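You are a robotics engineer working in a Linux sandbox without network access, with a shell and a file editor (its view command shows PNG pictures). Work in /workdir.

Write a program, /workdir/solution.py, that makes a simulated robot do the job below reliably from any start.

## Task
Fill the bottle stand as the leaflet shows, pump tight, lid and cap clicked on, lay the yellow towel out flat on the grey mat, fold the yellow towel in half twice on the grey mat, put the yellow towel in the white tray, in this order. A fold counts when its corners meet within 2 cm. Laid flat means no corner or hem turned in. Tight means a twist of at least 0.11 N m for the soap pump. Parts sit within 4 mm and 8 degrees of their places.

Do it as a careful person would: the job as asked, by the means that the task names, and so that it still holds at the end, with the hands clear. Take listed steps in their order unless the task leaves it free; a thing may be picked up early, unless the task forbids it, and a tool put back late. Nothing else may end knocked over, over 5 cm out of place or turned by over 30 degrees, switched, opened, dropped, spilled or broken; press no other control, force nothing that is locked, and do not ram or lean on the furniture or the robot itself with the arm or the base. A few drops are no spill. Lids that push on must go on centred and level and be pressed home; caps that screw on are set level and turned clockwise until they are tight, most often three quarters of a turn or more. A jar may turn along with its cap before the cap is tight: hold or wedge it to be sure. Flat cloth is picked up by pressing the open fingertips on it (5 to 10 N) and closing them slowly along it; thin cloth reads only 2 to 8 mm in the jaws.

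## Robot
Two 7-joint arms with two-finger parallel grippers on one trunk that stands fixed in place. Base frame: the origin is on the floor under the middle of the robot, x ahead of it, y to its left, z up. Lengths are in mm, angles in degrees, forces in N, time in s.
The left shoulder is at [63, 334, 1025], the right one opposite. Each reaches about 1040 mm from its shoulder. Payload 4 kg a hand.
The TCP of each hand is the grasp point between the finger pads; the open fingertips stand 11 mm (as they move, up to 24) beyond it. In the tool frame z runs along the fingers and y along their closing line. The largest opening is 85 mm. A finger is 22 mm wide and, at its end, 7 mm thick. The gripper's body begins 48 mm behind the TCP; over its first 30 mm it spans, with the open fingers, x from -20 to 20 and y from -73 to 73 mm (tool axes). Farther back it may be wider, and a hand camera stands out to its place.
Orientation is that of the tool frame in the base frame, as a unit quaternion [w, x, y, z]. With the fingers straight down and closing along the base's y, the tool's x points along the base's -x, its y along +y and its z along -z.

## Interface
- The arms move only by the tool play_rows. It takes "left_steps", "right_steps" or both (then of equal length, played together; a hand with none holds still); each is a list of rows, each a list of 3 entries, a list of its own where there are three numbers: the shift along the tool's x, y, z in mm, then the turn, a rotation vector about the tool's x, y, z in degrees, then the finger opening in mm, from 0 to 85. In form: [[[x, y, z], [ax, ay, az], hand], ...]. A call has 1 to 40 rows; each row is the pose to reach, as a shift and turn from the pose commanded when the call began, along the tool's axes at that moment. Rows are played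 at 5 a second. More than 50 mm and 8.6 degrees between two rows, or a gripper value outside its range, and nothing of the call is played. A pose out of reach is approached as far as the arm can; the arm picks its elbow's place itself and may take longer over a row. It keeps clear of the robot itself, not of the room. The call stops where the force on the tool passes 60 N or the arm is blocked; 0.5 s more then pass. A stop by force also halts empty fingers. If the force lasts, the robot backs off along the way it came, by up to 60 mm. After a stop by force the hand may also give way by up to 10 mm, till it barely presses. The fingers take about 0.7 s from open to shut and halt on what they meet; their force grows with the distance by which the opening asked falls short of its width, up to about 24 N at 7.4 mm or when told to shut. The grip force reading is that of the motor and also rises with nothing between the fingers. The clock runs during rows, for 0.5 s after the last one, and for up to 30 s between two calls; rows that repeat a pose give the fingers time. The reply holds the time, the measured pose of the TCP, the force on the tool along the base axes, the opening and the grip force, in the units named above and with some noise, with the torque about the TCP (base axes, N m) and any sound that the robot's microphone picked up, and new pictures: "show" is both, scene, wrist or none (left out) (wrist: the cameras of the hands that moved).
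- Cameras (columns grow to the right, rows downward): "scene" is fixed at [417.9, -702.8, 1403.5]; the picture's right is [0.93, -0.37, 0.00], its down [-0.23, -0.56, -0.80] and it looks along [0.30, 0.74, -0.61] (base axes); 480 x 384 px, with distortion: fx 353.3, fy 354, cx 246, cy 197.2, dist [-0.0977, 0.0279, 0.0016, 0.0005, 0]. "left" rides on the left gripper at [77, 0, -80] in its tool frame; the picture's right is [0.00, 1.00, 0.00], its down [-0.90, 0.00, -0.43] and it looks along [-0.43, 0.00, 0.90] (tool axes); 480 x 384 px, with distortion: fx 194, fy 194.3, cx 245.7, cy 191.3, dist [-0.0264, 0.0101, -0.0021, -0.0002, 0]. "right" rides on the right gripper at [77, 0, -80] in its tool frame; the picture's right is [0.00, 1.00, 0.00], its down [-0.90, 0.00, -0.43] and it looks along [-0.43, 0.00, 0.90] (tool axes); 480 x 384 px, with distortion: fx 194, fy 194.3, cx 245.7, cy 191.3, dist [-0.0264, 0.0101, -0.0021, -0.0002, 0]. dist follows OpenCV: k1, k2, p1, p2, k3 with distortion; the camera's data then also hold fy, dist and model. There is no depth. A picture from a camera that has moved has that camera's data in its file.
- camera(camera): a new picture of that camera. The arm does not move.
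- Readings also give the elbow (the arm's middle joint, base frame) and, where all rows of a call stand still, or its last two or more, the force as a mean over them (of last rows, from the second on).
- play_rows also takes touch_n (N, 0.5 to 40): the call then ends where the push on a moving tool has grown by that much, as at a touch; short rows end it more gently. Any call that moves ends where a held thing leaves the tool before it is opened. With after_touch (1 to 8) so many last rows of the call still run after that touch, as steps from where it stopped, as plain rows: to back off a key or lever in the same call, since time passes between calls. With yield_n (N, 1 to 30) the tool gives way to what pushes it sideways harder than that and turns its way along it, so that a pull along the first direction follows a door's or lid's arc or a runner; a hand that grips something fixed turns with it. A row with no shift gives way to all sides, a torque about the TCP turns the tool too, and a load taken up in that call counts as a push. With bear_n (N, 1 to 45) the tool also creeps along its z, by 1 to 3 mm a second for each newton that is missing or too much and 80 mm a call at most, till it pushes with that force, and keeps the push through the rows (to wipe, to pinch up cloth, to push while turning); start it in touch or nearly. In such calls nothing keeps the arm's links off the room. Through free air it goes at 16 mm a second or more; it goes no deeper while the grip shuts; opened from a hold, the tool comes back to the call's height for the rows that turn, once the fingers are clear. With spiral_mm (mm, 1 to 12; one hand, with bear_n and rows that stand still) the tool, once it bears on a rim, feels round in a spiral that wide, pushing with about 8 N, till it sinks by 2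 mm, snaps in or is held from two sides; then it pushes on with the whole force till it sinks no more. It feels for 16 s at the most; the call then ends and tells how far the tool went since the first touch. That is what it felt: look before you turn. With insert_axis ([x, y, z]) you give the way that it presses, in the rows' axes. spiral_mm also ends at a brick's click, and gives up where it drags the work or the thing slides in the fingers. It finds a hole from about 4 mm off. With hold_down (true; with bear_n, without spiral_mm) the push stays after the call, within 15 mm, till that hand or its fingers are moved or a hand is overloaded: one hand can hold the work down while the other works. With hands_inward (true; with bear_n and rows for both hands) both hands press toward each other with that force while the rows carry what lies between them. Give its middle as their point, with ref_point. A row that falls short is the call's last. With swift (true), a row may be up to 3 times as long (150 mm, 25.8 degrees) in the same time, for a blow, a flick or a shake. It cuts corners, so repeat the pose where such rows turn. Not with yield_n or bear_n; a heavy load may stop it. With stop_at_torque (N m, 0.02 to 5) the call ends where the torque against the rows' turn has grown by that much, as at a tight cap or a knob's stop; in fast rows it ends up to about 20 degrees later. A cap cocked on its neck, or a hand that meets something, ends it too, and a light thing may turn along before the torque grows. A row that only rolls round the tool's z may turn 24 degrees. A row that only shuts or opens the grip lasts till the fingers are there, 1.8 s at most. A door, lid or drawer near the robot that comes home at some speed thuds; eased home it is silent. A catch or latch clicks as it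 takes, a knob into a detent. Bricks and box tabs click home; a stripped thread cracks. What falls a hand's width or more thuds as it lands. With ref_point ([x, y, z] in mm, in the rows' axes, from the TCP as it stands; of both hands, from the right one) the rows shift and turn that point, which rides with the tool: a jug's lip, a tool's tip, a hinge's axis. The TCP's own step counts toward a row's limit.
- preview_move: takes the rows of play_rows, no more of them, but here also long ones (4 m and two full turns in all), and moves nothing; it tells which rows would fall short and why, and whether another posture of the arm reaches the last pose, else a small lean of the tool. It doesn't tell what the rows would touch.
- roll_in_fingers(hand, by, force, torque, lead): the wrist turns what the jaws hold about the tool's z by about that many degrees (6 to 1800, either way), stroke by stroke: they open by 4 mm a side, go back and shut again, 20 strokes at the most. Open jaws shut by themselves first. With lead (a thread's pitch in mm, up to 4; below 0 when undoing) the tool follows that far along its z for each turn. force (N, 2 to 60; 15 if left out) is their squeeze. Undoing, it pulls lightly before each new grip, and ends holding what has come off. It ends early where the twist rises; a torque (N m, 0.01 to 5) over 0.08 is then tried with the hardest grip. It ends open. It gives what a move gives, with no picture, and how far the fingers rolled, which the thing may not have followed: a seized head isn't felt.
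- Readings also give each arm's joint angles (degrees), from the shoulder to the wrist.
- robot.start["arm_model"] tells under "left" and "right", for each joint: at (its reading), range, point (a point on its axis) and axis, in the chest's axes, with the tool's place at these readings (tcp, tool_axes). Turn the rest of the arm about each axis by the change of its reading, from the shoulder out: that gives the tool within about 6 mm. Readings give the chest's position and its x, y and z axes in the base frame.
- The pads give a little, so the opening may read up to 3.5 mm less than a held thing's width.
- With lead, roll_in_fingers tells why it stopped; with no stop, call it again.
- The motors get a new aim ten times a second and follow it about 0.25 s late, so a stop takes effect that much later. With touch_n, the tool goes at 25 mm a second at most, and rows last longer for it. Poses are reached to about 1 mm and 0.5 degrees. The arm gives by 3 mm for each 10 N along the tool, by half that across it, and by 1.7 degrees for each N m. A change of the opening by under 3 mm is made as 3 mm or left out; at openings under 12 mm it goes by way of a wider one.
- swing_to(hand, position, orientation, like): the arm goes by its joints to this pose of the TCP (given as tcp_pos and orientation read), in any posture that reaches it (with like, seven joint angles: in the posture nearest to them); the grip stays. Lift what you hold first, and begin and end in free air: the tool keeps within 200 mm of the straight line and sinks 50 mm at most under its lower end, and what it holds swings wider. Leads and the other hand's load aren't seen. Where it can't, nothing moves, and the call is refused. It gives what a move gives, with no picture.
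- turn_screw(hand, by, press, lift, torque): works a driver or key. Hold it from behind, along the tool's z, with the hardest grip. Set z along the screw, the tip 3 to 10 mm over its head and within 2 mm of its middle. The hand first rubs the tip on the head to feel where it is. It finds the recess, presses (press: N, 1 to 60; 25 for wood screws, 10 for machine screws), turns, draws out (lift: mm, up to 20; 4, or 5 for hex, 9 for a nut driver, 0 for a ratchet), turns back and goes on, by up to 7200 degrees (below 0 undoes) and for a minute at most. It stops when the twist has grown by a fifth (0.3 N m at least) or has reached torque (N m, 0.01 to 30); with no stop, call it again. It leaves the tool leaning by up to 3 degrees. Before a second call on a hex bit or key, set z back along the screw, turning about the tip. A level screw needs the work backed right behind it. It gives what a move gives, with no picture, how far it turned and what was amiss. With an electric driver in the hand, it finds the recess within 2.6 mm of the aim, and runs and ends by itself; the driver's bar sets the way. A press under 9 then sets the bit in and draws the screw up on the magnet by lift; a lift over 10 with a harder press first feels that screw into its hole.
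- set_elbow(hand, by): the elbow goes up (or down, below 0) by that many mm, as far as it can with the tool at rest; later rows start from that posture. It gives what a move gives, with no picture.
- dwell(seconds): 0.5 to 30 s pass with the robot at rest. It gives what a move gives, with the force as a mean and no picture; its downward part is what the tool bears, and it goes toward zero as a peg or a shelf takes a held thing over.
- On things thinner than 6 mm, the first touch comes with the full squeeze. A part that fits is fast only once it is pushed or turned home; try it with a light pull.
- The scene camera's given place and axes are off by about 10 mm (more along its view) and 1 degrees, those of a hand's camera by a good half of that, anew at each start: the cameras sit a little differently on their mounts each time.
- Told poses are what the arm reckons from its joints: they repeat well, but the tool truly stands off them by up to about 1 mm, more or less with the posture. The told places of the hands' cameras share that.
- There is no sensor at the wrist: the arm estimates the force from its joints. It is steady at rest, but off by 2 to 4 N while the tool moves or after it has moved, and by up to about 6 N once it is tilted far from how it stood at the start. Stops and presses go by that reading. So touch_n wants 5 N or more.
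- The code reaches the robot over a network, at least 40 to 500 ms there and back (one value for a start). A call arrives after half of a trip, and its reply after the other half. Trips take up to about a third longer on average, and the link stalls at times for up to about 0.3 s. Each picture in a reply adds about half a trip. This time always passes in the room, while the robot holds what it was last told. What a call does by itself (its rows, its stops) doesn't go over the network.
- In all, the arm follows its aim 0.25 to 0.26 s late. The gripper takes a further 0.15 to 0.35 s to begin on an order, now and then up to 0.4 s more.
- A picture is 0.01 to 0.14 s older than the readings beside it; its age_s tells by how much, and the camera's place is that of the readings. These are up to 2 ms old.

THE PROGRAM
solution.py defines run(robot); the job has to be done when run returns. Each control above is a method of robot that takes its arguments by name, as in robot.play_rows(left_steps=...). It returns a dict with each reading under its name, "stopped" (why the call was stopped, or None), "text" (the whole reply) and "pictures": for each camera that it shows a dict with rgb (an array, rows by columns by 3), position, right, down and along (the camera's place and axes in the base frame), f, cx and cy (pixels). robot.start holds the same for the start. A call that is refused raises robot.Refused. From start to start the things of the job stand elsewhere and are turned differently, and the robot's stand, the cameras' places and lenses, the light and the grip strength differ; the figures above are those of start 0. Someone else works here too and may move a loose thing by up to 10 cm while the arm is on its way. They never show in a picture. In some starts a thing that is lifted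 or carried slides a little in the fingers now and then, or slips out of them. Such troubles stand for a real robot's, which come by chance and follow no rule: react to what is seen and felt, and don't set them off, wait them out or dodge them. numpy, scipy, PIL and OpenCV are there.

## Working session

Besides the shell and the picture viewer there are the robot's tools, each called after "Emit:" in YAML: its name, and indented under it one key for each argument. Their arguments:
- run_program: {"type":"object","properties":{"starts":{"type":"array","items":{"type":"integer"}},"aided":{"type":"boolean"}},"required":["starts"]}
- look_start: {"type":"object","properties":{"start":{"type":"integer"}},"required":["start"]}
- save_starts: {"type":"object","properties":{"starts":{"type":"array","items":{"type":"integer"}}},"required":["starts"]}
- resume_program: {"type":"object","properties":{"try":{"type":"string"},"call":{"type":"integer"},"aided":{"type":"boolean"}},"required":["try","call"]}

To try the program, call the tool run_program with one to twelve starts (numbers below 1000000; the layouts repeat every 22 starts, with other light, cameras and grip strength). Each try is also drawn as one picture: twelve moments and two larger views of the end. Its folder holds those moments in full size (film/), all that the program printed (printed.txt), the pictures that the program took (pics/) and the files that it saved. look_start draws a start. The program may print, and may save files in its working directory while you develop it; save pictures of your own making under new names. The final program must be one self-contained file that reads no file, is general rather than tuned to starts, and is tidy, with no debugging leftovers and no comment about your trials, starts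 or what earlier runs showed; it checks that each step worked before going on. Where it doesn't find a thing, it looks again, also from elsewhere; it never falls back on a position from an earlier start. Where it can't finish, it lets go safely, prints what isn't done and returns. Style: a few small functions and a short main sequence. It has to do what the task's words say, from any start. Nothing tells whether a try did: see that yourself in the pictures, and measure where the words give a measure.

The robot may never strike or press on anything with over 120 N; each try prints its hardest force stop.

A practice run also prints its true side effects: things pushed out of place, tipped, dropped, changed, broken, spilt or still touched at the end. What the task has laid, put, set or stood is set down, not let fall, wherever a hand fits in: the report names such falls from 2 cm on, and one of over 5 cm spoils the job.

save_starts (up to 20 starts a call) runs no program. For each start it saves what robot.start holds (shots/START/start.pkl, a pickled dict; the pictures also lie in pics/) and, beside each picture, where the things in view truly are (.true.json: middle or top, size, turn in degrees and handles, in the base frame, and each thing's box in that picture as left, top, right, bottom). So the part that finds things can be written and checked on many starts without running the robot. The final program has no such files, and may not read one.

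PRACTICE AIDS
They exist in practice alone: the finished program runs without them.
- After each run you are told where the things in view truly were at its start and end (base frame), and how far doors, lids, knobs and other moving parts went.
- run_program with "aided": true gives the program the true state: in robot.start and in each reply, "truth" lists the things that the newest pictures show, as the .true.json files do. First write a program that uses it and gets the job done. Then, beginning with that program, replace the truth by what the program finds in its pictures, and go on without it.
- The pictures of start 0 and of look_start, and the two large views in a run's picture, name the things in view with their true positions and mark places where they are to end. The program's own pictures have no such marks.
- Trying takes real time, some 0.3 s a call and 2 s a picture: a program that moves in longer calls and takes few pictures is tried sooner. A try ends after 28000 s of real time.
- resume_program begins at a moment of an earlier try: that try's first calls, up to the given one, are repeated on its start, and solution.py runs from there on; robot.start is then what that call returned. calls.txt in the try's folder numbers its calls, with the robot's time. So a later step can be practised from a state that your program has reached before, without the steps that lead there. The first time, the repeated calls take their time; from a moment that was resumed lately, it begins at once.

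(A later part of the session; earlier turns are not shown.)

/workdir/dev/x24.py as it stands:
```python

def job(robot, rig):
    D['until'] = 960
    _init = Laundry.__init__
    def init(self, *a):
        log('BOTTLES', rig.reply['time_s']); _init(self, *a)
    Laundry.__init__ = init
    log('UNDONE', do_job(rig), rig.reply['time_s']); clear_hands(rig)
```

```bash
cd /workdir; wc -l dev/m_*.py dev/x24.py dev/xt.py dev/devlog.py; cat dev/m_towel.py
```

```text
   164 dev/m_geometry.py
    51 dev/m_main.py
   225 dev/m_motion.py
   499 dev/m_stand.py
   118 dev/m_things.py
   729 dev/m_towel.py
   189 dev/m_view.py
     8 dev/x24.py
    52 dev/xt.py
    47 dev/devlog.py
  2082 total


# ---------------------------------------------------------------- the towel

HEM_EDGE, PLAIN_EDGE, SIDE = 292.0, 312.0, 302.0
AREA = HEM_EDGE * PLAIN_EDGE
PIXEL, MAP_REACH = 2.0, 640
YELLOW = colour((255, 300), (0.7, 9), (30, 999))
Corner = namedtuple("Corner", "p inward hem score")
Edge = namedtuple("Edge", "ends inward score slack")
Pinch = namedtuple("Pinch", "point axes opening sweep thick most")
ONE_LAYER = 4.6
OVERLAY = np.array([(0, 6), (14.5, 5.5)])
K = dict(x2=-8.5, y2=4, rise3=60, pu=17, pv=70, arrive=0.8)


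def reddish(rgb):
    return rgb[..., 0] > 135


def crossing(p, way, other, other_way):
    """Where two lines meet."""
    return p + way * np.linalg.lstsq(np.c_[way, -other_way], other - p, rcond=None)[0][0]


class Cloth:
    """The towel's outline as the views show it on a map, and the corners and edges on it."""

    def __init__(self, views, plane, tray):
        self.plane, grid = plane, plane.grid(MAP_REACH, PIXEL)
        yellow, bright = (np.fmin.reduce([view.votes(grid, test) for view in views]) for test in (YELLOW, reddish))
        self.yellow, unseen = ndimage.binary_opening(yellow > 0), np.isnan(yellow)
        hems = (bright > 0) & (ndimage.distance_transform_edt(~self.yellow) < 8.5) & (abs(tray.local(grid)[..., :2]).max(-1) > 128)
        cloth = cv2.morphologyEx((self.yellow | hems).astype(np.uint8), cv2.MORPH_CLOSE, cv2.getStructuringElement(cv2.MORPH_ELLIPSE, (11, 11)))
        ring = max(cv2.findContours(cloth, cv2.RETR_EXTERNAL, cv2.CHAIN_APPROX_NONE)[0], key=cv2.contourArea, default=None)
        self.area = 0.0 if ring is None else cv2.contourArea(ring) * PIXEL ** 2
        self.whole, self.corners = False, []
        if self.area > 3000:
            columns, rows = ring[:, 0].T
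            self.whole = ndimage.binary_dilation(unseen, iterations=2)[rows, columns].mean() < 0.02
            points = grid[np.r_[rows, rows[0]], np.r_[columns, columns[0]]]
            run = np.r_[0, np.cumsum(norm(np.diff(points, axis=0)))]
            self.ring = np.stack([np.interp(np.arange(0, run[-1], PIXEL), run, c) for c in points.T], -1)
            self.middle = grid[cv2.drawContours(np.zeros_like(cloth), [ring], 0, 1, -1) > 0].mean(0)
            self.corners = sorted(self.find_corners(), key=lambda corner: -corner.score)

    def cells(self, points):
        return tuple(np.clip((self.plane.local(points)[..., :2] + MAP_REACH) / PIXEL, 0, len(self.yellow) - 1).round().astype(int).T)

    def find_corners(self):
        """Bends of the outline; the towel's own corners are square and sharp, with the white hem along one arm."""
        ring = self.ring
        back, ahead = (unit(np.roll(ring, shift, 0) - ring) for shift in (15, -15))
        bend = np.where(np.cross(ahead, back)[:, 2] > 0, (back * ahead).sum(1), -1)
        for k in np.nonzero((bend > -0.7) & (bend == ndimage.maximum_filter1d(bend, 25, mode="wrap")))[0]:
            arms = [ring[(k + side * np.arange(4, 26)) % len(ring)] for side in (1, -1)]
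            ways = [unit(arm[11:].mean(0) - arm[:11].mean(0)) for arm in arms]
            p = crossing(arms[0].mean(0), ways[0], arms[1].mean(0), ways[1])
            white = [1 - min(self.yellow[self.cells(arm[6:] + depth * side * cross(UP, way))].mean() for depth in (5, 9, 12))
                     for arm, way, side in zip(arms, ways, (1, -1))]
            score = 1 - abs(angle_between(*ways) - 90) / 45 - norm(p - ring[k]) / 30 - 0.5 * (1 - abs(white[0] - white[1]))
            yield Corner(p if norm(p - ring[k]) < 12 else ring[k], unit(back[k] + ahead[k]), ways[np.argmax(white)], score)

    def edges(self):
        """Straight stretches of the outline; the towel's own edges run along its stripes or square to them."""
        ring, smooth = self.ring, ndimage.gaussian_filter(self.yellow.astype(np.float32), 1.5)
        slope = (ndimage.sobel(smooth, 0) + 1j * ndimage.sobel(smooth, 1)) * np.exp(1j * np.radians(heading(self.plane.R[:, 0])))
        bends = [norm(ring[:, :2] - p).argmin() for p in cv2.approxPolyDP(ring[:, None, :2].astype(np.float32), 5, True)[:, 0]]
        edges = []
        for first, last in product(bends, repeat=2):
            piece = np.roll(ring, -first, 0)[:(last - first) % len(ring) + 1]
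            inward = cross(UP, level(piece[-1] - piece[0]))
            if 175 < norm(piece[-1] - piece[0]) < 340 and abs((piece - piece[0]) @ inward).max() < 17:
                stripes = slope[self.cells(piece[8:-8] + np.arange(9, 26, 2)[:, None, None] * inward)] * np.exp(-1j * np.radians(heading(inward)))
                square = (abs(stripes) ** 2 * np.cos(4 * np.angle(stripes))).sum() / ((abs(stripes) ** 2).sum() + 10)
                corners = [next((corner for corner in self.corners if norm(corner.p - p) < 18), Corner(p, 0, 0, 0)) for p in piece[[0, -1]]]
                ends = np.array([corner.p for corner in corners])
                length, doubtful = norm(ends[1] - ends[0]), sum(corner.score < 0.3 for corner in corners)
                score = min(1, length / SIDE) + 0.6 * (square - 1) + 0.3 * sum(max(0, corner.score) for corner in corners)
                if score > 0.35:
                    edges.append(Edge(ends, inward, score - 0.7 * doubtful, 45 if doubtful else self.length(*corners) - length))
        return [edge for edge in edges if not any(other.score > edge.score and other.inward @ edge.inward > 0.9 for other in edges)]

    def length(self, first, second):
        """The length that the towel's edge has between two of its corners."""
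        way = unit(second.p - first.p)
        return HEM_EDGE if abs(first.hem @ way) + abs(second.hem @ way) > 1 else PLAIN_EDGE

    def bounds(self, quad):
        """The four corners of the outline, whose sides should run about as those of the given ones do."""
        quad, lines = quad + self.middle - quad.mean(0), []
        for k in range(4):
            side = frame((quad[k - 1] + quad[k]) / 2, heading(quad[k] - quad[k - 1]))
            along, across, _ = side.local(self.ring).T
            near = (abs(along) < 0.4 * norm(quad[k] - quad[k - 1])) & (abs(across) < 50)
            slope, offset = np.polyfit(along[near], across[near], 1) if near.sum() > 10 else (0, 0)
            lines.append((side.at(0, offset), side.R @ (1, slope, 0)))
        return np.array([crossing(*lines[k], *lines[(k + 1) % 4]) for k in range(4)])

    def sides(self):
        """The four corners in turn and what each side lacks of its length, if the towel shows four and nearly all its area."""
        corners = sorted(self.corners[:4], key=lambda corner: heading(corner.p - self.middle))
        if len(corners) < 4 or min(corner.score for corner in corners) < 0.2 or self.area < 0.95 * AREA:
            return None, None
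        short = [self.length(corners[k - 1], corners[k]) - norm(corners[k].p - corners[k - 1].p) for k in range(4)]
        log('FLAT', np.array(short), norm(corners[0].p - corners[2].p) - norm(corners[1].p - corners[3].p), self.area / AREA)
        return np.array([corner.p for corner in corners]), np.array(short)


def layer_corners(view, corner, first, second):
    """The top layer's corner in a close view, and the corners of lower layers that peep out; the two ways run inward along its edges."""
    steps = np.arange(-40.0, 76.0, 0.7)
    grid = corner + steps[:, None, None] * first + steps[:, None] * second
    red, green, blue = np.moveaxis(np.log(view.colours(grid) + 4), -1, 0)
    warm = ndimage.gaussian_filter(green - blue, 1)
    parts = ndimage.label(ndimage.binary_opening(warm > max(np.percentile(warm[warm < 0.1], 50) + 0.045, 0.08), np.ones((3, 3))))[0]
    cloth = parts == np.bincount(parts[parts > 0]).argmax()
    shade = red + 0.055 * np.minimum(red - blue, 1.4) - 0.5 * ~cloth

    def edge(shade, start):
        """The first darkening on the way out, on lines from the start on: its place and slope."""
        smooth = ndimage.gaussian_filter(shade, (0.8, 2.5))
        drop = np.roll(smooth, -3, 0) - np.roll(smooth, 2, 0)
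        lines = np.nonzero((steps > start + 4) & (steps < start + 26))[0]
        peaks = (drop > 0.1) & (drop >= ndimage.maximum_filter1d(drop, 5, 0)) & (steps[:, None] < 50)
        places = steps[len(steps) - 1 - peaks[::-1, lines].argmax(0)]
        slope = np.clip(stats.theilslopes(places, steps[lines])[0], -0.25, 0.25)
        return np.median(places - slope * (steps[lines] - start)), slope

    u = 30
    for _ in range(3):
        v, side_slope = edge(shade.T, u)
        u, front_slope = edge(shade, v)
    du, dv = steps[:, None] - u, steps - v
    lower = []
    for out, along in ((front_slope * dv - du, dv), (side_slope * du - dv, du)):
        strip = ndimage.binary_opening(cloth & (out > 1.5), np.ones((4, 4))) & (along < 34)
        if strip.any():
            lower.append(grid[strip][(du + dv)[strip].argmin()])
    return corner + (u + 2) * first + (v + 1.3) * second, sorted(lower, key=lambda p: p @ (first + second))


def tips_at(point, R, opening=0):
    """The place of the TCP that has the fingertips astride a point, their lowest edge at its height."""
    return point - tip_length(opening) * R[:, 2] + (9 * abs(R[2, 0]) + abs(R[2, 1]) * opening / 2) * UP


def slant_for(opening, thick, most):
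    """The slant that has the outer finger on the mat while the inner one is on cloth so thick."""
    return min(most, np.degrees(np.arcsin(thick / (opening + 7))))


def pinch_at(hand, point, azimuth, opening=44, sweep=0 * UP, thick=0, most=0):
    """A pinch with the camera toward the azimuth that leans that way as little as the arm's reach allows."""
    for tilt in sorted(range(-40, 57, 4), key=abs):
        R = lean(heading(sweep), slant_for(opening, thick, most)) @ aim(azimuth, tilt)
        if min(hand.ease(tips_at(point + rise * UP, R), R, 38) for rise in (0, 30)) > 0.2:
            break
    return Pinch(point + 9 * np.clip(8 * R[2, 0], -1, 1) * at_height(R[:, 0], 0), R, opening, sweep, thick, most)


def pinch_across(hand, point, inward, side, opening=44, thick=0, most=0):
    """A pinch in which the inner finger pins the cloth at the point while the outer one sweeps its edge up against it."""
    return pinch_at(hand, point - opening / 2 * inward, heading(inward) + side, opening, opening / 2 * inward, thick, most)


def held_way(hand, steps):
    """Poses of the tool that take pinched cloth through points, each with about the given axes."""
    return [(tips_at(point, R), R) for point, R in ((point, hand.within_reach(point + 30 * UP, axes)) for point, axes in steps)]


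def arc(start, end, apex):
    """Points on the way of an edge that is folded over."""
    return [start + (end - start) * share + rise * apex * UP
            for share, rise in ((0.1, 0.5), (0.35, 1), (0.6, 1), (0.88, 0.5), (1, 0))]


def halved(quad):
    """The corners that bound a cloth once its first two are laid on the other two; those come first."""
    a, b, c, d = quad
    return np.array([d, c, (b + c) / 2, (a + d) / 2])


def free_edge(half):
    """The edge between the first two corners that bound the halved towel."""
    ends = half[:2] if cross(half[1] - half[0], half[3] - half[0])[2] > 0 else half[1::-1]
    return Edge(ends, cross(UP, level(ends[1] - ends[0])), 3, 0)


def descent(end, way, length, drag):
    """Points on the way of hanging cloth that is laid down backward and drawn taut."""
    return [end + (length * ahead + drag * rest) * way + (length * rise + 7) * UP for ahead, rest, rise in (
        (1, 1, 1.07), (0.7, 0.8, 0.87), (0.4, 0.55, 0.66), (0.16, 0.35, 0.38), (0.03, 0.25, 0.14), (0, 0, 0.03), (0, 0, 0))]


def hung_way(hand, pinch, down, twist):
    """Poses of the tool that lift pinched cloth clear, turn it and lay it down along a descent."""
    start, azimuth = pinch.point + pinch.sweep, heading(pinch.axes[:, 0])
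    steps = [(start + (down[0] - start) * (share, share, share ** 0.6), share) for share in (0.15, 0.4, 0.7, 1)] + [(p, 1) for p in down]
    return held_way(hand, [(p, aim(azimuth + share * twist)) for p, share in steps])


def trailed(start, way, end, last_way):
    """Points on a curve that sets out one way and arrives another, each with the turn of a cloth that trails behind."""
    span, tail, course = norm(end - start), start - 60 * way, []
    for share in np.linspace(0, 1, 15)[1:]:
        p = sum(weight * share ** k * (1 - share) ** (3 - k) * q for k, (weight, q) in enumerate(
            zip((1, 3, 3, 1), (start, start + 0.25 * span * way, end - 0.55 * span * last_way, end))))
        tail = p - 60 * level(p - tail)
        course.append((p, wrap(heading(p - tail) - heading(way))))
    return course


class Laundry:
    """The towel and its tray. A plan is {hand: (pinch, way)}."""

    def __init__(self, rig, mat, things):
        self.rig, self.mat, self.top = rig, mat, mat.p[2]
        self.side = np.sign(mat.local(things[0].p)[1])
        self.spot = frame(mat.p + 18 * level(rig.other(rig.nearest(mat.p)).shoulder - mat.p), heading(mat.R[:, 0]))
        self.where = mat.at(150, -260 * self.side)
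        self.tray = Thing("white tray", [(block((-115, 115), (-115, 115), (21, 25)), WHITE)], sides=4)
        self.walls = Body([Solid(block((111, 115), (-115, 115), (0, 25)) @ turn(a * UP)) for a in range(0, 360, 90)])
        self.obstacles = [*things, self.walls, leaflet(mat.at(200, 205 * self.side), mat.R)]
        for hand in rig.hands:
            outward = np.sign(hand.shoulder[1]) * max(35, np.sign(hand.shoulder[1]) * hand.bearing(mat.p) + 25)
            hand.rest = hand.shoulder + 400 * toward(outward) + 10 * UP, aim(outward, 10)
        self.half, self.quarter, self.cloth, self.latest = None, None, None, []
        self.aims = np.array([(-4.5, 14), (18.5, 8)])
        self.find_tray()

    def stow(self, *hands):
        for hand in hands:
            if norm(hand.p - hand.rest[0]) > 20:
                self.rig.fly(hand, *hand.rest, 85, self.top + 190)

    def views(self, target, above=330):
        hand = self.rig.nearest(target)
        self.stow(self.rig.other(hand))
        self.latest = [look(hand, target, hand.bearing(target) + side, 70, above, self.top + HEADROOM) for side in (-30, 30)]
        return self.latest

    def see(self, height=3, above=330):
        """The towel, from where it was last, else from other places."""
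        places = [self.mat.at(0, 0), self.mat.at(100, -330 * self.side), self.mat.at(-100, -350 * self.side), self.mat.at(200, 0)]
        for place in places + places:
            self.cloth = Cloth(self.views(self.where, above), frame(self.mat.p + height * UP, heading(self.mat.R[:, 0])), self.tray)
            self.where, above = at_height(self.cloth.middle, self.top) if self.cloth.area > 3000 else place, 360
            if self.cloth.whole:
                report_seen(self, self.cloth)
< truncated lines 263-498 >
...E_LAYER if peel else 9)
            self.where = self.spot.p
            if len(plan) > 1:
                self.lay(plan, slack)
            else:
                self.carry({hand: way for hand, (_, way) in plan.items()})
            ends = [at_height(way[-1][0], self.top) for _, way in plan.values()]
        except Trouble as trouble:
            print(f"Trying again: {trouble}.")
            log('TROUBLE', trouble)
        self.release(plan, 44)
        return ends, list(places)

    def flatten(self):
        """Lays the towel out on the mat till all of it is seen to lie flat there, handy for folding; gives its corners."""
        self.unfold()
        spurned, ends, area, stuck = [], [], 0, False
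        for attempt in range(24):
            cloth = self.see() if attempt else self.cloth
            doubled, liked = self.half is not None and 0.38 < cloth.area / AREA < 0.62, ()
            known, self.half, self.quarter = [free_edge(cloth.bounds(self.half))] if doubled else [], None, None
            quad, short = cloth.sides()
            if quad is not None:
                skew = norm(quad[0] - quad[2]) - norm(quad[1] - quad[3])
                if short.max() < 13 + attempt / 2 and abs(skew) < 45 and abs(self.mat.local(quad)[:, :2]).max() < 193 + attempt:
                    ways = [np.roll(quad[::step], k, 0) for k, step in product(range(4), (1, -1))]
                    worth, quad = max(((self.first_fold(turned)[0], turned) for turned in ways), key=itemgetter(0))
                    if worth > -0.1 - 0.04 * attempt:
                        return quad
                    log('UNHANDY', worth)
                elif short.max() > 13 and area > 0.94 * cloth.area:
                    liked = quad[[short.argmax() - 1, short.argmax()]]
            if ends and cloth.area < area + 3000 and not doubled:
                spurned, stuck = spurned[-4:] + ends, stuck or cloth.area < 0.77 * AREA
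            elif ends:
                spurned = []
            ends, places = self.open_out(cloth, known, liked, spurned, doubled or stuck and cloth.area < 0.77 * AREA)
            area, spurned = cloth.area * bool(ends), spurned if ends else spurned[-8:] + places + places
            if doubled and len(ends) > 1 and attempt < 3:
                self.half = np.array([*ends, *(p + 150 * level(self.spot.p - np.mean(ends, 0)) for p in ends[::-1])])
        raise Trouble("the towel does not lie flat")

    # Folding

    def fold_plans(self, hand, start, end, depth, apex, opening, thick, first, slant):
        """Ways for a hand to pinch across the edge at the start and to lay that edge down at the end, the fingers turning with it."""
        way = level(end - start)
        for side in 90, -90:
            pinch = pinch_across(hand, start + depth * way, way, side, opening, thick, first)
            upright = aim(heading(way) + side, np.degrees(np.arcsin(pinch.axes[2, 0])))
            axes = [lean(heading(way), first - share * (first + slant)) @ upright for share in (0, 0.25, 0.6, 0.9, 1)]
            held = pinch.point + pinch.sweep
            yield pinch, held_way(hand, zip(arc(held, held + end - start - (2 * depth - slant / 8) * way, apex), axes))

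    def first_fold(self, quad, offsets=(0 * UP, 0 * UP)):
        """The best plan that lays the first two corners on the other two, each off by its offset, and its worth."""
        a, b, c, d = quad
        inset, way = 16 * level(b - a), level(c + d - a - b)
        plans = [dict(zip(self.rig.hands, pair)) for pair in product(*(
            list(self.fold_plans(hand, start + side * inset, end + side * inset + offset + 14 * UP, 34, 90, 44, 0, 0, 0))
            for hand, start, end, side, offset in zip(self.rig.hands, (a, b), (d, c), (1, -1), offsets)))]
        return max(((self.rate(plan) * (1.2 + 0.2 * way @ self.spot.R[:, 0]), plan) for plan in plans), key=itemgetter(0))

    def second_fold(self, half):
        """The best plan that lays the first corner of the halved towel on the second, and its worth."""
        a, b, c, d = half
        inset = 72 * level(c + d - a - b)
        plans = [(first + slant / 2, {hand: part}) for hand, first, slant in product(self.rig.hands, (30, 21, 13), (15, 0))
                 for part in self.fold_plans(hand, a + inset, b + inset + 22 * UP, 43, 100, 57, 8.5, first, slant)]
        return max(((self.rate(plan) * (slant / 38) ** 2 * (1 - abs(pinch.axes[2, 0])) ** 3, plan)
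                    for slant, plan in plans for pinch, _ in plan.values()), key=itemgetter(0))

    def fold(self, plan, least, opening, height):
        hand, (pinch, _) = next(iter(plan.items()))
        log('PLAN fold', self.rate(plan), heading(pinch.sweep), [(h.name, round(heading(p.axes[:, 0])), round(angle_between(p.axes[:, 2], -UP)), p.most, round(angle_between(w[-1][1][:, 2], -UP))) for h, (p, w) in plan.items()])
        try:
            if self.pinch(plan, 8, height) < least:
                raise Trouble("the fingers missed a layer of the towel")
            self.carry({hand: way for hand, (_, way) in plan.items()})
        finally:
            self.release(plan, opening, level(pinch.sweep) * (norm(hand.p - pinch.point) > 100))

    def fold_once(self):
        """Lays the towel out and folds it with both hands; gives the corners that should now bound it, the next to be moved first.

        The top layer is set off toward the other corner: it lies inside the second fold, where its way round is shorter.
        """
        quad = self.flatten()
        for k in 3, 2, 0, 1:
            hand = self.rig.hands[k in (1, 2)]
            quad[k] = self.close_corner(hand if hand.mount.any() else self.rig.other(hand), quad[k])
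        order = max(([0, 1, 2, 3], [1, 0, 3, 2]), key=lambda order: self.second_fold(halved(quad)[order])[0])
        half = halved(quad)[order]
        offsets = self.aims.T @ np.array([level(half[0] - half[3]), level(half[1] - half[0])])
        report_before(self, self.aims)
        self.fold(self.first_fold(quad, offsets[order[:2]])[1], 2.7, 24, 3)
        self.half, self.where = half, half.mean(0)
        return half

    def halves(self, half):
        """Looks at the halved towel: the corners that bound it, the lower layer's two, and how far the top layer's lie ahead and aside."""
        cloth = self.see(8)
        if not 0.45 < cloth.area / AREA < 0.6:
            raise Trouble("the towel does not lie halved")
        seen, axes = cloth.bounds(half), np.array([level(half[0] - half[3]), level(half[1] - half[0])])
        layers = [self.layers(seen, k, 10) for k in (0, 1)]
        lower = np.array([(lower or [corner + 5 * axes[0]])[0] for (_, lower), corner in zip(layers, half)])
        ahead, aside = ((np.array([top for top, _ in layers]) - lower) @ axes.T).T
        excess = 2 * (norm(seen[:2] - seen[:1:-1]) - norm(half[:2] - half[:1:-1]))
        return seen, lower, np.where((excess > 12) & (ahead > 0), np.maximum(ahead, excess), ahead), aside

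    def halve(self):
        """Folds the towel once, and anew till its corners meet; gives the corners for the second fold and the two that it will cover."""
        for attempt in range(7):
            try:
                half = self.fold_once()
                seen, lower, ahead, aside = self.halves(half)
                report_half(self, half, seen, ahead, aside)
                self.aims -= np.clip([ahead, aside] - OVERLAY, -8, 8) * [[0.25], [0.5]]
                if np.hypot(ahead, aside).max() < 19.5 and abs(ahead - OVERLAY[0]).max() < 13 + attempt and aside[0] > 6 - 2 * attempt:
                    axes = np.array([level(half[0] - half[3]), level(half[1] - half[0])])
                    goal = lower[1] + ((ahead[1] - ahead[0]) / 2 + K['y2'], aside.mean() + K['x2']) @ axes
                    return np.array([lower[0], goal, *seen[2:]]), [lower[1], lower[1] + (ahead[1], aside[1]) @ axes]
                raise Trouble("the corners of the first fold do not meet")
            except Trouble as trouble:
                print(f"Trying again: {trouble}.")
                log('TROUBLE', trouble)
        raise Trouble("the first fold does not come out right")

    def fold_twice(self):
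        """Folds the towel once with both hands and again with one."""
        half, covered = self.halve()
        half[:, 2] = self.top + 8
        report_before(self, 0)
        self.fold(self.second_fold(half)[1], 6, 28, 6)
        self.half = None
        self.follow(halved(half[[0, 3, 2, 1]]))
        self.check_corners(23, covered)

    def follow(self, quarter):
        """Finds the twice folded towel about where these corners should bound it; the first is its own."""
        self.quarter, self.where = quarter, at_height(quarter.mean(0), self.top)
        cloth = self.see(14, 280)
        if not 0.15 < cloth.area / AREA < 0.33:
            raise Trouble("the towel does not lie folded")
        self.quarter = cloth.bounds(quarter)

    def check_corners(self, limit, covered=()):
        top, lower = self.layers(self.quarter, 0, 16)
        corners = np.array([top, *lower, *covered])[:, :2]
        report_quarter(self, [top, *lower, *covered])
        if cdist(corners, corners).max() > limit:
            raise Trouble("the towel's corners do not meet")

    # Putting away

    def slide(self, goal, twist):
        """Presses on the folded towel and slides it to a place, turning it; where it can, the way round that eases the top layer outward."""
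        quarter, plans = self.quarter, []
        middle, sense = at_height(quarter.mean(0), self.top + 10), np.sign(cross(quarter[0] - quarter[1], quarter[0] - quarter[3])[2])
        for hand, azimuth, angle in product(self.rig.hands, range(0, 360, 30), [a for a in twist + np.array([-360, 0, 360]) if abs(a) < 220]):
            steps = [(middle + (at_height(goal, middle[2]) - middle) * min(1, 1.4 * share), aim(azimuth + angle * share ** 1.3))
                     for share in np.linspace(0, 1, 7)[1:]]
            way = [(tips_at(p, R, 70), R) for p, R in ((p, hand.within_reach(p + 40 * UP, R)) for p, R in steps)]
            plan = {hand: (pinch_at(hand, middle, azimuth, 70), way)}
            plans.append((self.rate(plan) - max(abs(R[2, 1]) for _, R in way) + 0.1 * sense * np.sign(angle), plan, angle))
        _, plan, angle = max(plans, key=itemgetter(0))
        (hand, (pinch, way)), = plan.items()
        log('PLAN slide', self.rate(plan), hand.name, round(heading(pinch.axes[:, 0])), round(angle_between(pinch.axes[:, 2], -UP)), round(angle), sense, [round(angle_between(R[:, 2], -UP)) for _, R in way])
        self.stow(self.rig.other(hand))
        self.rig.fly(hand, tips_at(pinch.point + 50 * UP, pinch.axes, 70), pinch.axes, 70, self.top + 170)
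        self.rig.go(hand, tips_at(pinch.point + 8 * UP, pinch.axes, 70), step=15)
        self.rig.press(hand, 6)
        sunk = hand.p[2] - tips_at(pinch.point, pinch.axes, 70)[2]
        rows = self.rig.tracks({hand: [(p + sunk * UP, R, None) for p, R in way + way[-1:]]}, 20.0, 7.0)
        self.rig.play(rows, bear_n=6, insert_axis=(-UP @ hand.R).tolist())
        self.withdraw(plan)
        self.follow(goal + (quarter - quarter.mean(0)) @ turn(twist * UP).T)

    def handle(self):
        """Where to take the folded towel: by the corner where all its layers join. Also the way to pull, and its angle from the first fold's side."""
        _, crease_end, heart, spine_end = self.quarter
        point = at_height(heart + K['pu'] * level(spine_end - heart) + K['pv'] * level(crease_end - heart), self.top + 7)
        pull = level(point - self.quarter.mean(0))
        return point, pull, wrap(heading(pull) - heading(heart - spine_end))

    def line_up(self):
        """Slides the folded towel to the side of the mat, its handle toward the tray; gives the way in which it is to arrive there."""
        for attempt in range(3):
            self.find_tray()
            _, pull, slant = self.handle()
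            into = min((self.tray.R @ toward(azimuth) for azimuth in range(0, 360, 90)), key=lambda way: self.side * way @ self.mat.R[:, 1])
            run_up = crossing(at_height(self.tray.p, self.top), turn(slant / 2 * UP) @ into, self.mat.at(0, -70 * self.side), self.mat.R[:, 0])
            goal, twist = self.mat.at(np.clip(self.mat.local(run_up)[0], -85, -20), -70 * self.side), wrap(heading(into) - heading(pull))
            if attempt == 2 or abs(twist) < 20 and norm((self.quarter.mean(0) - goal)[:2]) < 45:
                return turn(K['arrive'] * slant * UP) @ into
            self.slide(goal, twist)
            report_quarter(self, None)

    def lift_plans(self, arrival):
        """Plans that take the folded towel by its handle and trail it over the rim into the tray, each with its twist."""
        point, pull, _ = self.handle()
        end = at_height(self.tray.p + ((point - self.quarter.mean(0)) @ pull + 3) * arrival, self.top + 7)
        course = trailed(point, pull, end, arrival)
        for hand, side in product(self.rig.hands, (0, 180)):
            steps = [(p + min(K['rise3'], 15 + norm(p - point), 0.9 * norm(p - end)) * UP, aim(heading(pull) + side + twist)) for p, twist in course]
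            yield {hand: (pinch_at(hand, point, heading(pull) + side, 85), held_way(hand, steps))}, course[-1][1]

    def put_away(self):
        """Lays the folded towel in the tray."""
        for _ in range(3):
            plan, twist = max(self.lift_plans(self.line_up()), key=lambda found: self.rate(found[0]))
            (hand, (pinch, way)), = plan.items()
            log('PLAN tray', self.rate(plan), hand.name, round(heading(pinch.axes[:, 0])), round(angle_between(pinch.axes[:, 2], -UP)), round(twist), way[-1][0].round().tolist())
            if self.pinch(plan, 10, 10) > 3:
                break
            self.release(plan, 85)
            self.follow(self.quarter)
        else:
            raise Trouble("the fingers missed the folded towel")
        try:
            self.carry({hand: way})
            self.rig.press(hand, 6)
            self.rig.play({hand: [(hand.p, hand.R, 85)] * 7}, bear_n=6, insert_axis=(-UP @ hand.R).tolist())
            self.withdraw(plan)
        except Trouble:
            self.release(plan, 85)
            raise
        self.follow(self.tray.p + (self.quarter - self.quarter.mean(0)) @ turn(twist * UP).T)
        self.find_tray()
        if abs(self.tray.local(self.quarter)[:, :2]).max() > 113:
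            raise Trouble("the towel does not lie inside the tray")

    def do_towel(self):
        """Folds the towel and puts it away, all over again where its corners are seen not to meet."""
        for limit in 20, 20.5, 21, 21, 22:
            try:
                self.fold_twice()
                self.put_away()
                return self.check_corners(limit)
            except Trouble as trouble:
                print(f"Trying again: {trouble}.")
                log('TROUBLE', trouble); report_pass(self)
        raise Trouble("the towel does not get folded and into the tray")
```

```bash
cd /workdir; sed -n 260,500p dev/m_towel.py
```

```text
                if find(tray, self.views(target), frame(target, 0).grid(400, 6.0), rests, [], spread, (10, 4, 2)) > 0.3:
                    break
            else:
                raise Trouble("the white tray is not to be seen")
        self.walls.p, self.walls.R = tray.p, tray.R
        report_tray(self)

    def close_view(self, hand, point):
        return look(hand, point, hand.bearing(point), 15, 200, self.top + 105)

    def close_corner(self, hand, corner):
        """A corner of the outline as a close view shows it."""
        cloth = Cloth([self.close_view(hand, corner)], frame(self.mat.p + 3 * UP, heading(self.mat.R[:, 0])), self.tray)
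        if cloth.area < 3000 or norm(cloth.ring - corner).min() > 30:
            raise Trouble("the towel has moved")
        return min((found.p for found in cloth.corners if norm(found.p - corner) < 20), key=lambda p: norm(p - corner), default=corner)

    def layers(self, quad, k, height):
        """The top layer's corner and those that peep out below it, at the first or second corner that bounds the folded towel."""
        hand = self.rig.nearest(quad[k])
        self.stow(self.rig.other(hand))
        return layer_corners(self.close_view(hand, quad[k]), at_height(quad[k], self.top + height), level(quad[3 - k] - quad[k]), level(quad[1 - k] - quad[k]))

    # Handling

    def rate(self, plan, apart=True):
        """How well the arms can follow a plan: 1 is with ease, under 0 not at all."""
        poses = {hand: [(tips_at(at_height(pinch.point, self.top + 3), pinch.axes, pinch.opening), pinch.axes), *way] for hand, (pinch, way) in plan.items()}
        scores = [4 * hand.ease(p, R, 25) for hand in plan for p, R in poses[hand]]
        if min(scores) > 0:
            for hand, (pinch, _) in plan.items():
                swept = pinch.point + np.linspace(-0.5, 0.5, 9)[:, None] * pinch.opening * pinch.axes[:, 1]
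                points = np.concatenate([swept, *(hand_points(p, R, 10 if k else pinch.opening) for k, (p, R) in enumerate(poses[hand]))])
                scores += [(body.gap(points) - 4) / 20 for body in self.obstacles]
            for pair in zip(*(poses.get(hand, repeat(hand.rest)) for hand in self.rig.hands)) if apart else []:
                scores.append((cdist(*(hand.spine(*pose) for hand, pose in zip(self.rig.hands, pair))).min() - 120) / 60)
                scores += [(cdist(*(hand_points(*pose, 44) for pose in pair)).min() - 30) / 60] if norm(pair[0][0] - pair[1][0]) < 400 else []
        tilt = max(angle_between(R[:, 2], -UP) for hand in plan for _, R in (poses[hand][0], poses[hand][-1]))
        return min(scores) if min(scores) <= 0 else min(0.4, *scores) * (1 - tilt / 100)

    def slide_fingers(self, hand, pinch, start, end):
        """Rows that shut or open the fingers from one width to another about the inner one, the outer one keeping down on the mat."""
        inner = np.sign(pinch.sweep @ pinch.axes[:, 1])

        def tip(R, width):
            return inner * width / 2 * R[:, 1] + bool(pinch.thick) * tip_length(width) * R[:, 2]

        steps = int(abs(end - start) / 6 + 1) if pinch.thick else 4 if inner else 1
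        widths = np.linspace(start, end, steps + 1)[1:] if pinch.thick or not inner else start * np.array([0.78, 0.56, 0.34, 0])
        slants = [slant_for(width, pinch.thick, pinch.most) - np.degrees(np.arcsin(inner * hand.R[2, 1])) for width in widths]
        axes = [lean(heading(inner * hand.R[:, 1]), np.clip(slant, -8 * k, 8 * k)) @ hand.R for k, slant in enumerate(slants, 1)]
        rows = [(hand.p + tip(hand.R, start) - tip(R, width), R, width * (width > max(12, pinch.thick))) for R, width in zip(axes, widths)]
        return rows + rows[-1:] * (3 if inner else 1)

    def nip(self, pinches, force=8, height=3):
        """Presses the open fingers on the cloth, shuts them and lifts a little."""
        self.rig.follow({hand: [(tips_at(point + height * UP, R, opening), R, None)] for hand, (point, R, opening, *_) in pinches.items()}, step=15)
        for hand, pinch in pinches.items():
            rows = [(hand.p, hand.R, pinch.opening)] * int(3 + height / 5) + self.slide_fingers(hand, pinch, pinch.opening, pinch.thick)
            self.rig.play({hand: rows}, bear_n=force, insert_axis=(-UP @ hand.R).tolist())
            log('SHUT', (hand.p + tip_length(hand.read("width")) * hand.R[:, 2])[2] - self.top, np.degrees(np.arcsin(hand.R[2, 1])), hand.read("width"))
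        self.rig.play({hand: [(hand.p + lift * UP, hand.R, 0) for lift in (8, 16, 16)] for hand in pinches})
        log('PINCH', {hand.name: float(hand.read("width")) for hand in pinches})

    def pinch(self, plan, force=8, height=3):
        """Takes the hands to the cloth and pinches it; tells the least that one of them holds."""
        rig = self.rig
        self.stow(*(hand for hand in rig.hands if hand not in plan or len(plan) > 1 and norm(hand.p - plan[rig.other(hand)][0].point) < 350))
        for hand, ((point, R, opening, *_), _) in plan.items():
            rig.fly(hand, tips_at(point + 45 * UP, R, opening), R, opening, self.top + 170)
        self.nip({hand: pinch for hand, (pinch, _) in plan.items()}, force, height)
        return min(hand.read("width") for hand in plan)

    def grab(self, plan, most):
        """Pinches the cloth for a lift; a hand that holds too little or too much tries again with another opening or slant."""
        self.pinch(plan)
        for hand, (pinch, _) in plan.items():
            for _ in range(3):
                thin = hand.read("width") <= 2
                if not thin and hand.read("width") < most:
                    break
                if pinch.sweep.any():
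                    slant = min(0, pinch.most + (2 if thin else -2))
                    pinch = pinch._replace(axes=lean(heading(pinch.sweep), slant - pinch.most) @ pinch.axes, most=slant, opening=pinch.opening + 6 * thin)
                else:
                    pinch = pinch._replace(opening=max(28, pinch.opening + (9 if thin else -8)))
                self.rig.play({hand: [(hand.p - 8 * UP, hand.R, pinch.opening)] * 4})
                self.rig.go(hand, tips_at(pinch.point + 40 * UP, pinch.axes, pinch.opening), pinch.axes, step=15)
                self.nip({hand: pinch})
        if min(hand.read("width") for hand in plan) < 2:
            raise Trouble("the fingers missed the towel")

    def carry(self, ways):
        self.rig.follow({hand: [(p, R, 0) for p, R in way] for hand, way in ways.items()}, step=28)
        log('HELD', {hand.name: (float(hand.read("width")), hand.read("ft_force").tolist()) for hand in ways})
        if min(hand.read("width") for hand in ways) < 1.5:
            raise Trouble("the towel has slipped out of the fingers")

    def release(self, plan, opening, away=0 * UP):
        """Opens the fingers, low over the table, and draws them off the cloth; raised hands first go back."""
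        if min(hand.p[2] for hand in plan) > self.top + 70:
            back = {hand: [(*way[0], None), (at_height(way[0][0], self.top + 60), None, None)] for hand, (_, way) in plan.items()}
            self.rig.play(self.rig.tracks(back, 28.0, 7.0))
        self.rig.play({hand: [(hand.p + abs(hand.R[2, 1]) * opening / 2 * UP, hand.R, opening)] * 5 for hand in plan})
        if len(plan) > 1 and away.any():
            self.rig.play({hand: [(hand.p + share * 23 * away, hand.R, opening + share * 46) for share in (0.33, 0.67, 1, 1, 1, 1)] for hand in plan})
            return self.withdraw(plan, away, ((6, 20), (12, 45), (12, 70)))
        self.withdraw(plan, away)

    def withdraw(self, hands, away=0 * UP, steps=((15, 2), (35, 7), (45, 35), (45, 70))):
        ways = {hand: [hand.p + run * away + rise * UP for run, rise in steps] for hand in hands}
        self.rig.play(self.rig.tracks({hand: [(p, hand.within_reach(p, hand.R), None) for p in way] for hand, way in ways.items()}, 40.0, 7.0))

    # Laying out

    def lay_plan(self, edge, way, hands, doubled):
        """Lifts the towel by both ends of an edge and lays it down so that it reaches out that way from the hands."""
        start, twist = frame(edge.ends.mean(0), heading(edge.inward)), wrap(heading(way) - heading(edge.inward))
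        down = descent(self.spot.p - SIDE / 2 * way, way, SIDE - 30, 30)
        steps = [(start.p + (down[0] - start.p) * (0.25, 0.25, 0.4), 0.2), (start.p + (down[0] - start.p) * (0.6, 0.6, 0.8), 0.6),
                 *((p, 1) for p in down)]

        @lru_cache(None)
        def part(number, side):
            hand, aside, azimuth = hands[number], start.local(edge.ends[number])[1], heading(edge.inward) + side
            across, sideways, along = abs(side) == 90, doubled and side % 180 == 0, -np.sign(aside) * start.R[:, 1]
            depth, inset = (34, 16) if across else (24, 40) if sideways else (26, 26)
            held = np.array([depth, aside - np.sign(aside) * inset, 0])
            if across:
                pinch = pinch_across(hand, start.place(held), edge.inward, side, most=-3 * doubled)
            elif sideways:
                pinch = pinch_across(hand, start.place(held), along, azimuth - heading(along), 50, most=-2.7)
            else:
                pinch = pinch_at(hand, start.place(held), azimuth)
            plan = {hand: (pinch, held_way(hand, [(p + turn(share * twist * UP) @ start.R @ held, aim(azimuth + share * twist)) for p, share in steps]))}
            return plan if self.rate(plan, False) > 0.03 else None

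        cost = {90: 0.5 * doubled, -90: 0.5 * doubled + 0.1, -45: 1, 135: 1.1, 45: 2, -135: 2.1, 0: 2.6 * (not doubled), 180: 2.6 * (not doubled) + 0.1}
        for sides in sorted(product(cost, repeat=2), key=lambda sides: cost[sides[0]] + cost[sides[1]]):
            parts = part(0, sides[0]), part(1, -sides[1])
            if all(parts) and self.rate({**parts[0], **parts[1]}) > 0.03:
                return {**parts[0], **parts[1]}
        return None

    def drag_plan(self, corner, hand, aside, deeper, peel):
        """Draws the towel by a corner across the mat, lifting it clear first where it lies in the way."""
        end, way = self.spot.at(-122, 122 * self.side), self.spot.R @ unit([1, -self.side, 0])
        point, twist = corner.p + (36 + deeper) * corner.inward, wrap(heading(way) - heading(corner.inward))
        pinch = pinch_across(hand, point + 14 * corner.inward, corner.inward, aside, 56) if peel else pinch_at(hand, point, hand.bearing(point) + aside, 48)
        if (point - end) @ way < 250 or abs(twist) > 80:
            return {hand: (pinch, hung_way(hand, pinch, descent(end, way, 390, 0), 0))}
        steps = [(point + 30 * UP, 0), (point + (end - point) * 0.4 + 105 * UP, 7), (end + 8 * way + 45 * UP, 11), (end - 8 * way + 25 * UP, 11), (end + 9 * UP, 11)]
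        return {hand: (pinch, held_way(hand, [(p, aim(heading(pinch.axes[:, 0]) + turned)) for p, turned in steps]))}

    def choices(self, cloth, known, peel):
        """Ways to open the towel out: their worth, the places that they take hold of, the slack between those, and how to plan them."""
        on_mat = abs(self.mat.local(cloth.middle)[:2]).max() < 230
        for edge, azimuth in product(known + cloth.edges() if on_mat else [], range(0, 360, 90)):
            way = self.spot.R @ toward(azimuth)
            twist, first = angle_between(way, edge.inward), cross(UP, unit(way + edge.inward))
            hands = sorted(self.rig.hands, key=lambda hand: -hand.shoulder @ first)
            if twist < 105:
                yield 1 + edge.score - twist / 600 + 0.1 * way @ self.spot.R[:, 0], edge.ends, edge.slack, partial(self.lay_plan, edge, way, hands, peel)
        for corner, hand, aside, deeper in product(cloth.corners, self.rig.hands, (0, 45, -45, 90, -90), (0, 12, 24, 36)):
            toward_mat = 0 if on_mat else 0.4 * corner.inward @ self.spot.R @ unit([1, -self.side, 0])
            worth = corner.score + toward_mat - abs(aside) / 600 - deeper / 150 - norm(corner.p - hand.shoulder) / 4000
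            yield worth, [corner.p], 0, partial(self.drag_plan, corner, hand, aside, deeper, False)
            if peel and abs(aside) == 90 and not deeper:
                yield worth + 0.4, [corner.p], 0, partial(self.drag_plan, corner, hand, aside, deeper, True)

    def lay(self, plan, slack):
        """Lifts the pinched edge, draws it taut, lets it stop swinging and lays the towel down."""
        self.carry({hand: way[:3] for hand, (_, way) in plan.items()})
        first, second = plan
        apart, slack = level(first.p - second.p), np.clip(slack + 3, 0, 45)
        taut = {hand: [(hand.p + side * slack / 2 * apart, None, 0)] + [(None, None, 0)] * 4 for hand, side in zip(plan, (1, -1))}
        stop = self.rig.play(self.rig.tracks(taut, 3.0, 7.0), touch_n=5)
        log('STRETCH', slack, bool(stop), [(hand.p - way[2][0]).round().tolist() for hand, (_, way) in plan.items()], [hand.read("ft_force").tolist() for hand in plan])
        self.carry({hand: [(p + ((hand.p - way[2][0]) @ apart) * apart, R) for p, R in way[3:]] for hand, (_, way) in plan.items()})

    def lift_flap(self, slant):
        """Takes the upper layers of the twice folded towel by their free edge and lays it out halved; tells if it had hold."""
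        quarter, plans = self.cloth.bounds(self.quarter), []
        inward = level(quarter[3] - quarter[0])
        for hand, side, azimuth in product(self.rig.hands, (90, -90), range(0, 360, 90)):
            way, pinch = self.spot.R @ toward(azimuth), pinch_across(hand, quarter[:2].mean(0) + 42 * inward, inward, side, 52, most=slant)
            twist = wrap(heading(way) - heading(inward))
            plan = {hand: (pinch, hung_way(hand, pinch, descent(self.spot.p - 115 * way, way, 265, 20), twist))}
            own = turn(twist * UP) @ level(quarter[0] - quarter[1])
            laid = np.array([self.spot.p + 75 * across * own + 150 * along * way for across, along in ((1, -1), (1, 1), (-1, 1), (-1, -1))])
            plans.append((self.rate(plan) - 0.1 * own @ self.spot.R[:, 0] - abs(twist) / 3000, plan, laid))
        worth, plan, laid = max(plans, key=itemgetter(0))
        log('PLAN unfold', worth, self.rate(plan), [h.name for h in plan], [c[:2].round().tolist() for c in laid[:2]])
        held = 0
        with suppress(Trouble):
            held = self.pinch(plan, 6, 16)
            if held > ONE_LAYER:
                self.half, self.quarter, self.where = laid, halved(laid[[1, 2, 3, 0]]), self.spot.p
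                self.carry({hand: way for hand, (_, way) in plan.items()})
        self.release(plan, 44)
        return held > ONE_LAYER

    def unfold(self):
        """Looks at the towel and undoes its second fold, if it has one."""
        slant = -3.5
        for _ in range(4):
            if self.see().area > 0.35 * AREA or self.quarter is None:
                return
            slant += -0.7 if self.lift_flap(slant) else 1.2
        self.see()

    def open_out(self, cloth, known, liked, spurned, peel):
        """Does the best of the moves that open the towel out; gives the places where the hands let go of it, if it worked, and took it."""
        def rank(choice):
            return sum(worth * (norm(p - q) < 60) for p in choice[1] for worth, places in ((0.3, spurned), (-0.5, liked)) for q in places) - choice[0]

        for worth, places, slack, make in sorted(self.choices(cloth, known, peel), key=rank):
            plan = make()
            if plan and self.rate(plan) > 0.03:
                break
        else:
            raise Trouble("no corner of the towel is within reach")
        log('PLAN', 'lay' if len(plan) > 1 else 'drag', worth, self.rate(plan), [p[:2].round().tolist() for p in places],
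            [(h.name, round(heading(pinch.axes[:, 0])), bool(pinch.sweep.any()), way[-1][0].round().tolist()) for h, (pinch, way) in plan.items()])
        ends = []
        try:
            self.grab(plan, ONE_LAYER if peel else 9)
            self.where = self.spot.p
            if len(plan) > 1:
                self.lay(plan, slack)
            else:
                self.carry({hand: way for hand, (_, way) in plan.items()})
            ends = [at_height(way[-1][0], self.top) for _, way in plan.values()]
        except Trouble as trouble:
            print(f"Trying again: {trouble}.")
            log('TROUBLE', trouble)
        self.release(plan, 44)
        return ends, list(places)

    def flatten(self):
        """Lays the towel out on the mat till all of it is seen to lie flat there, handy for folding; gives its corners."""
```

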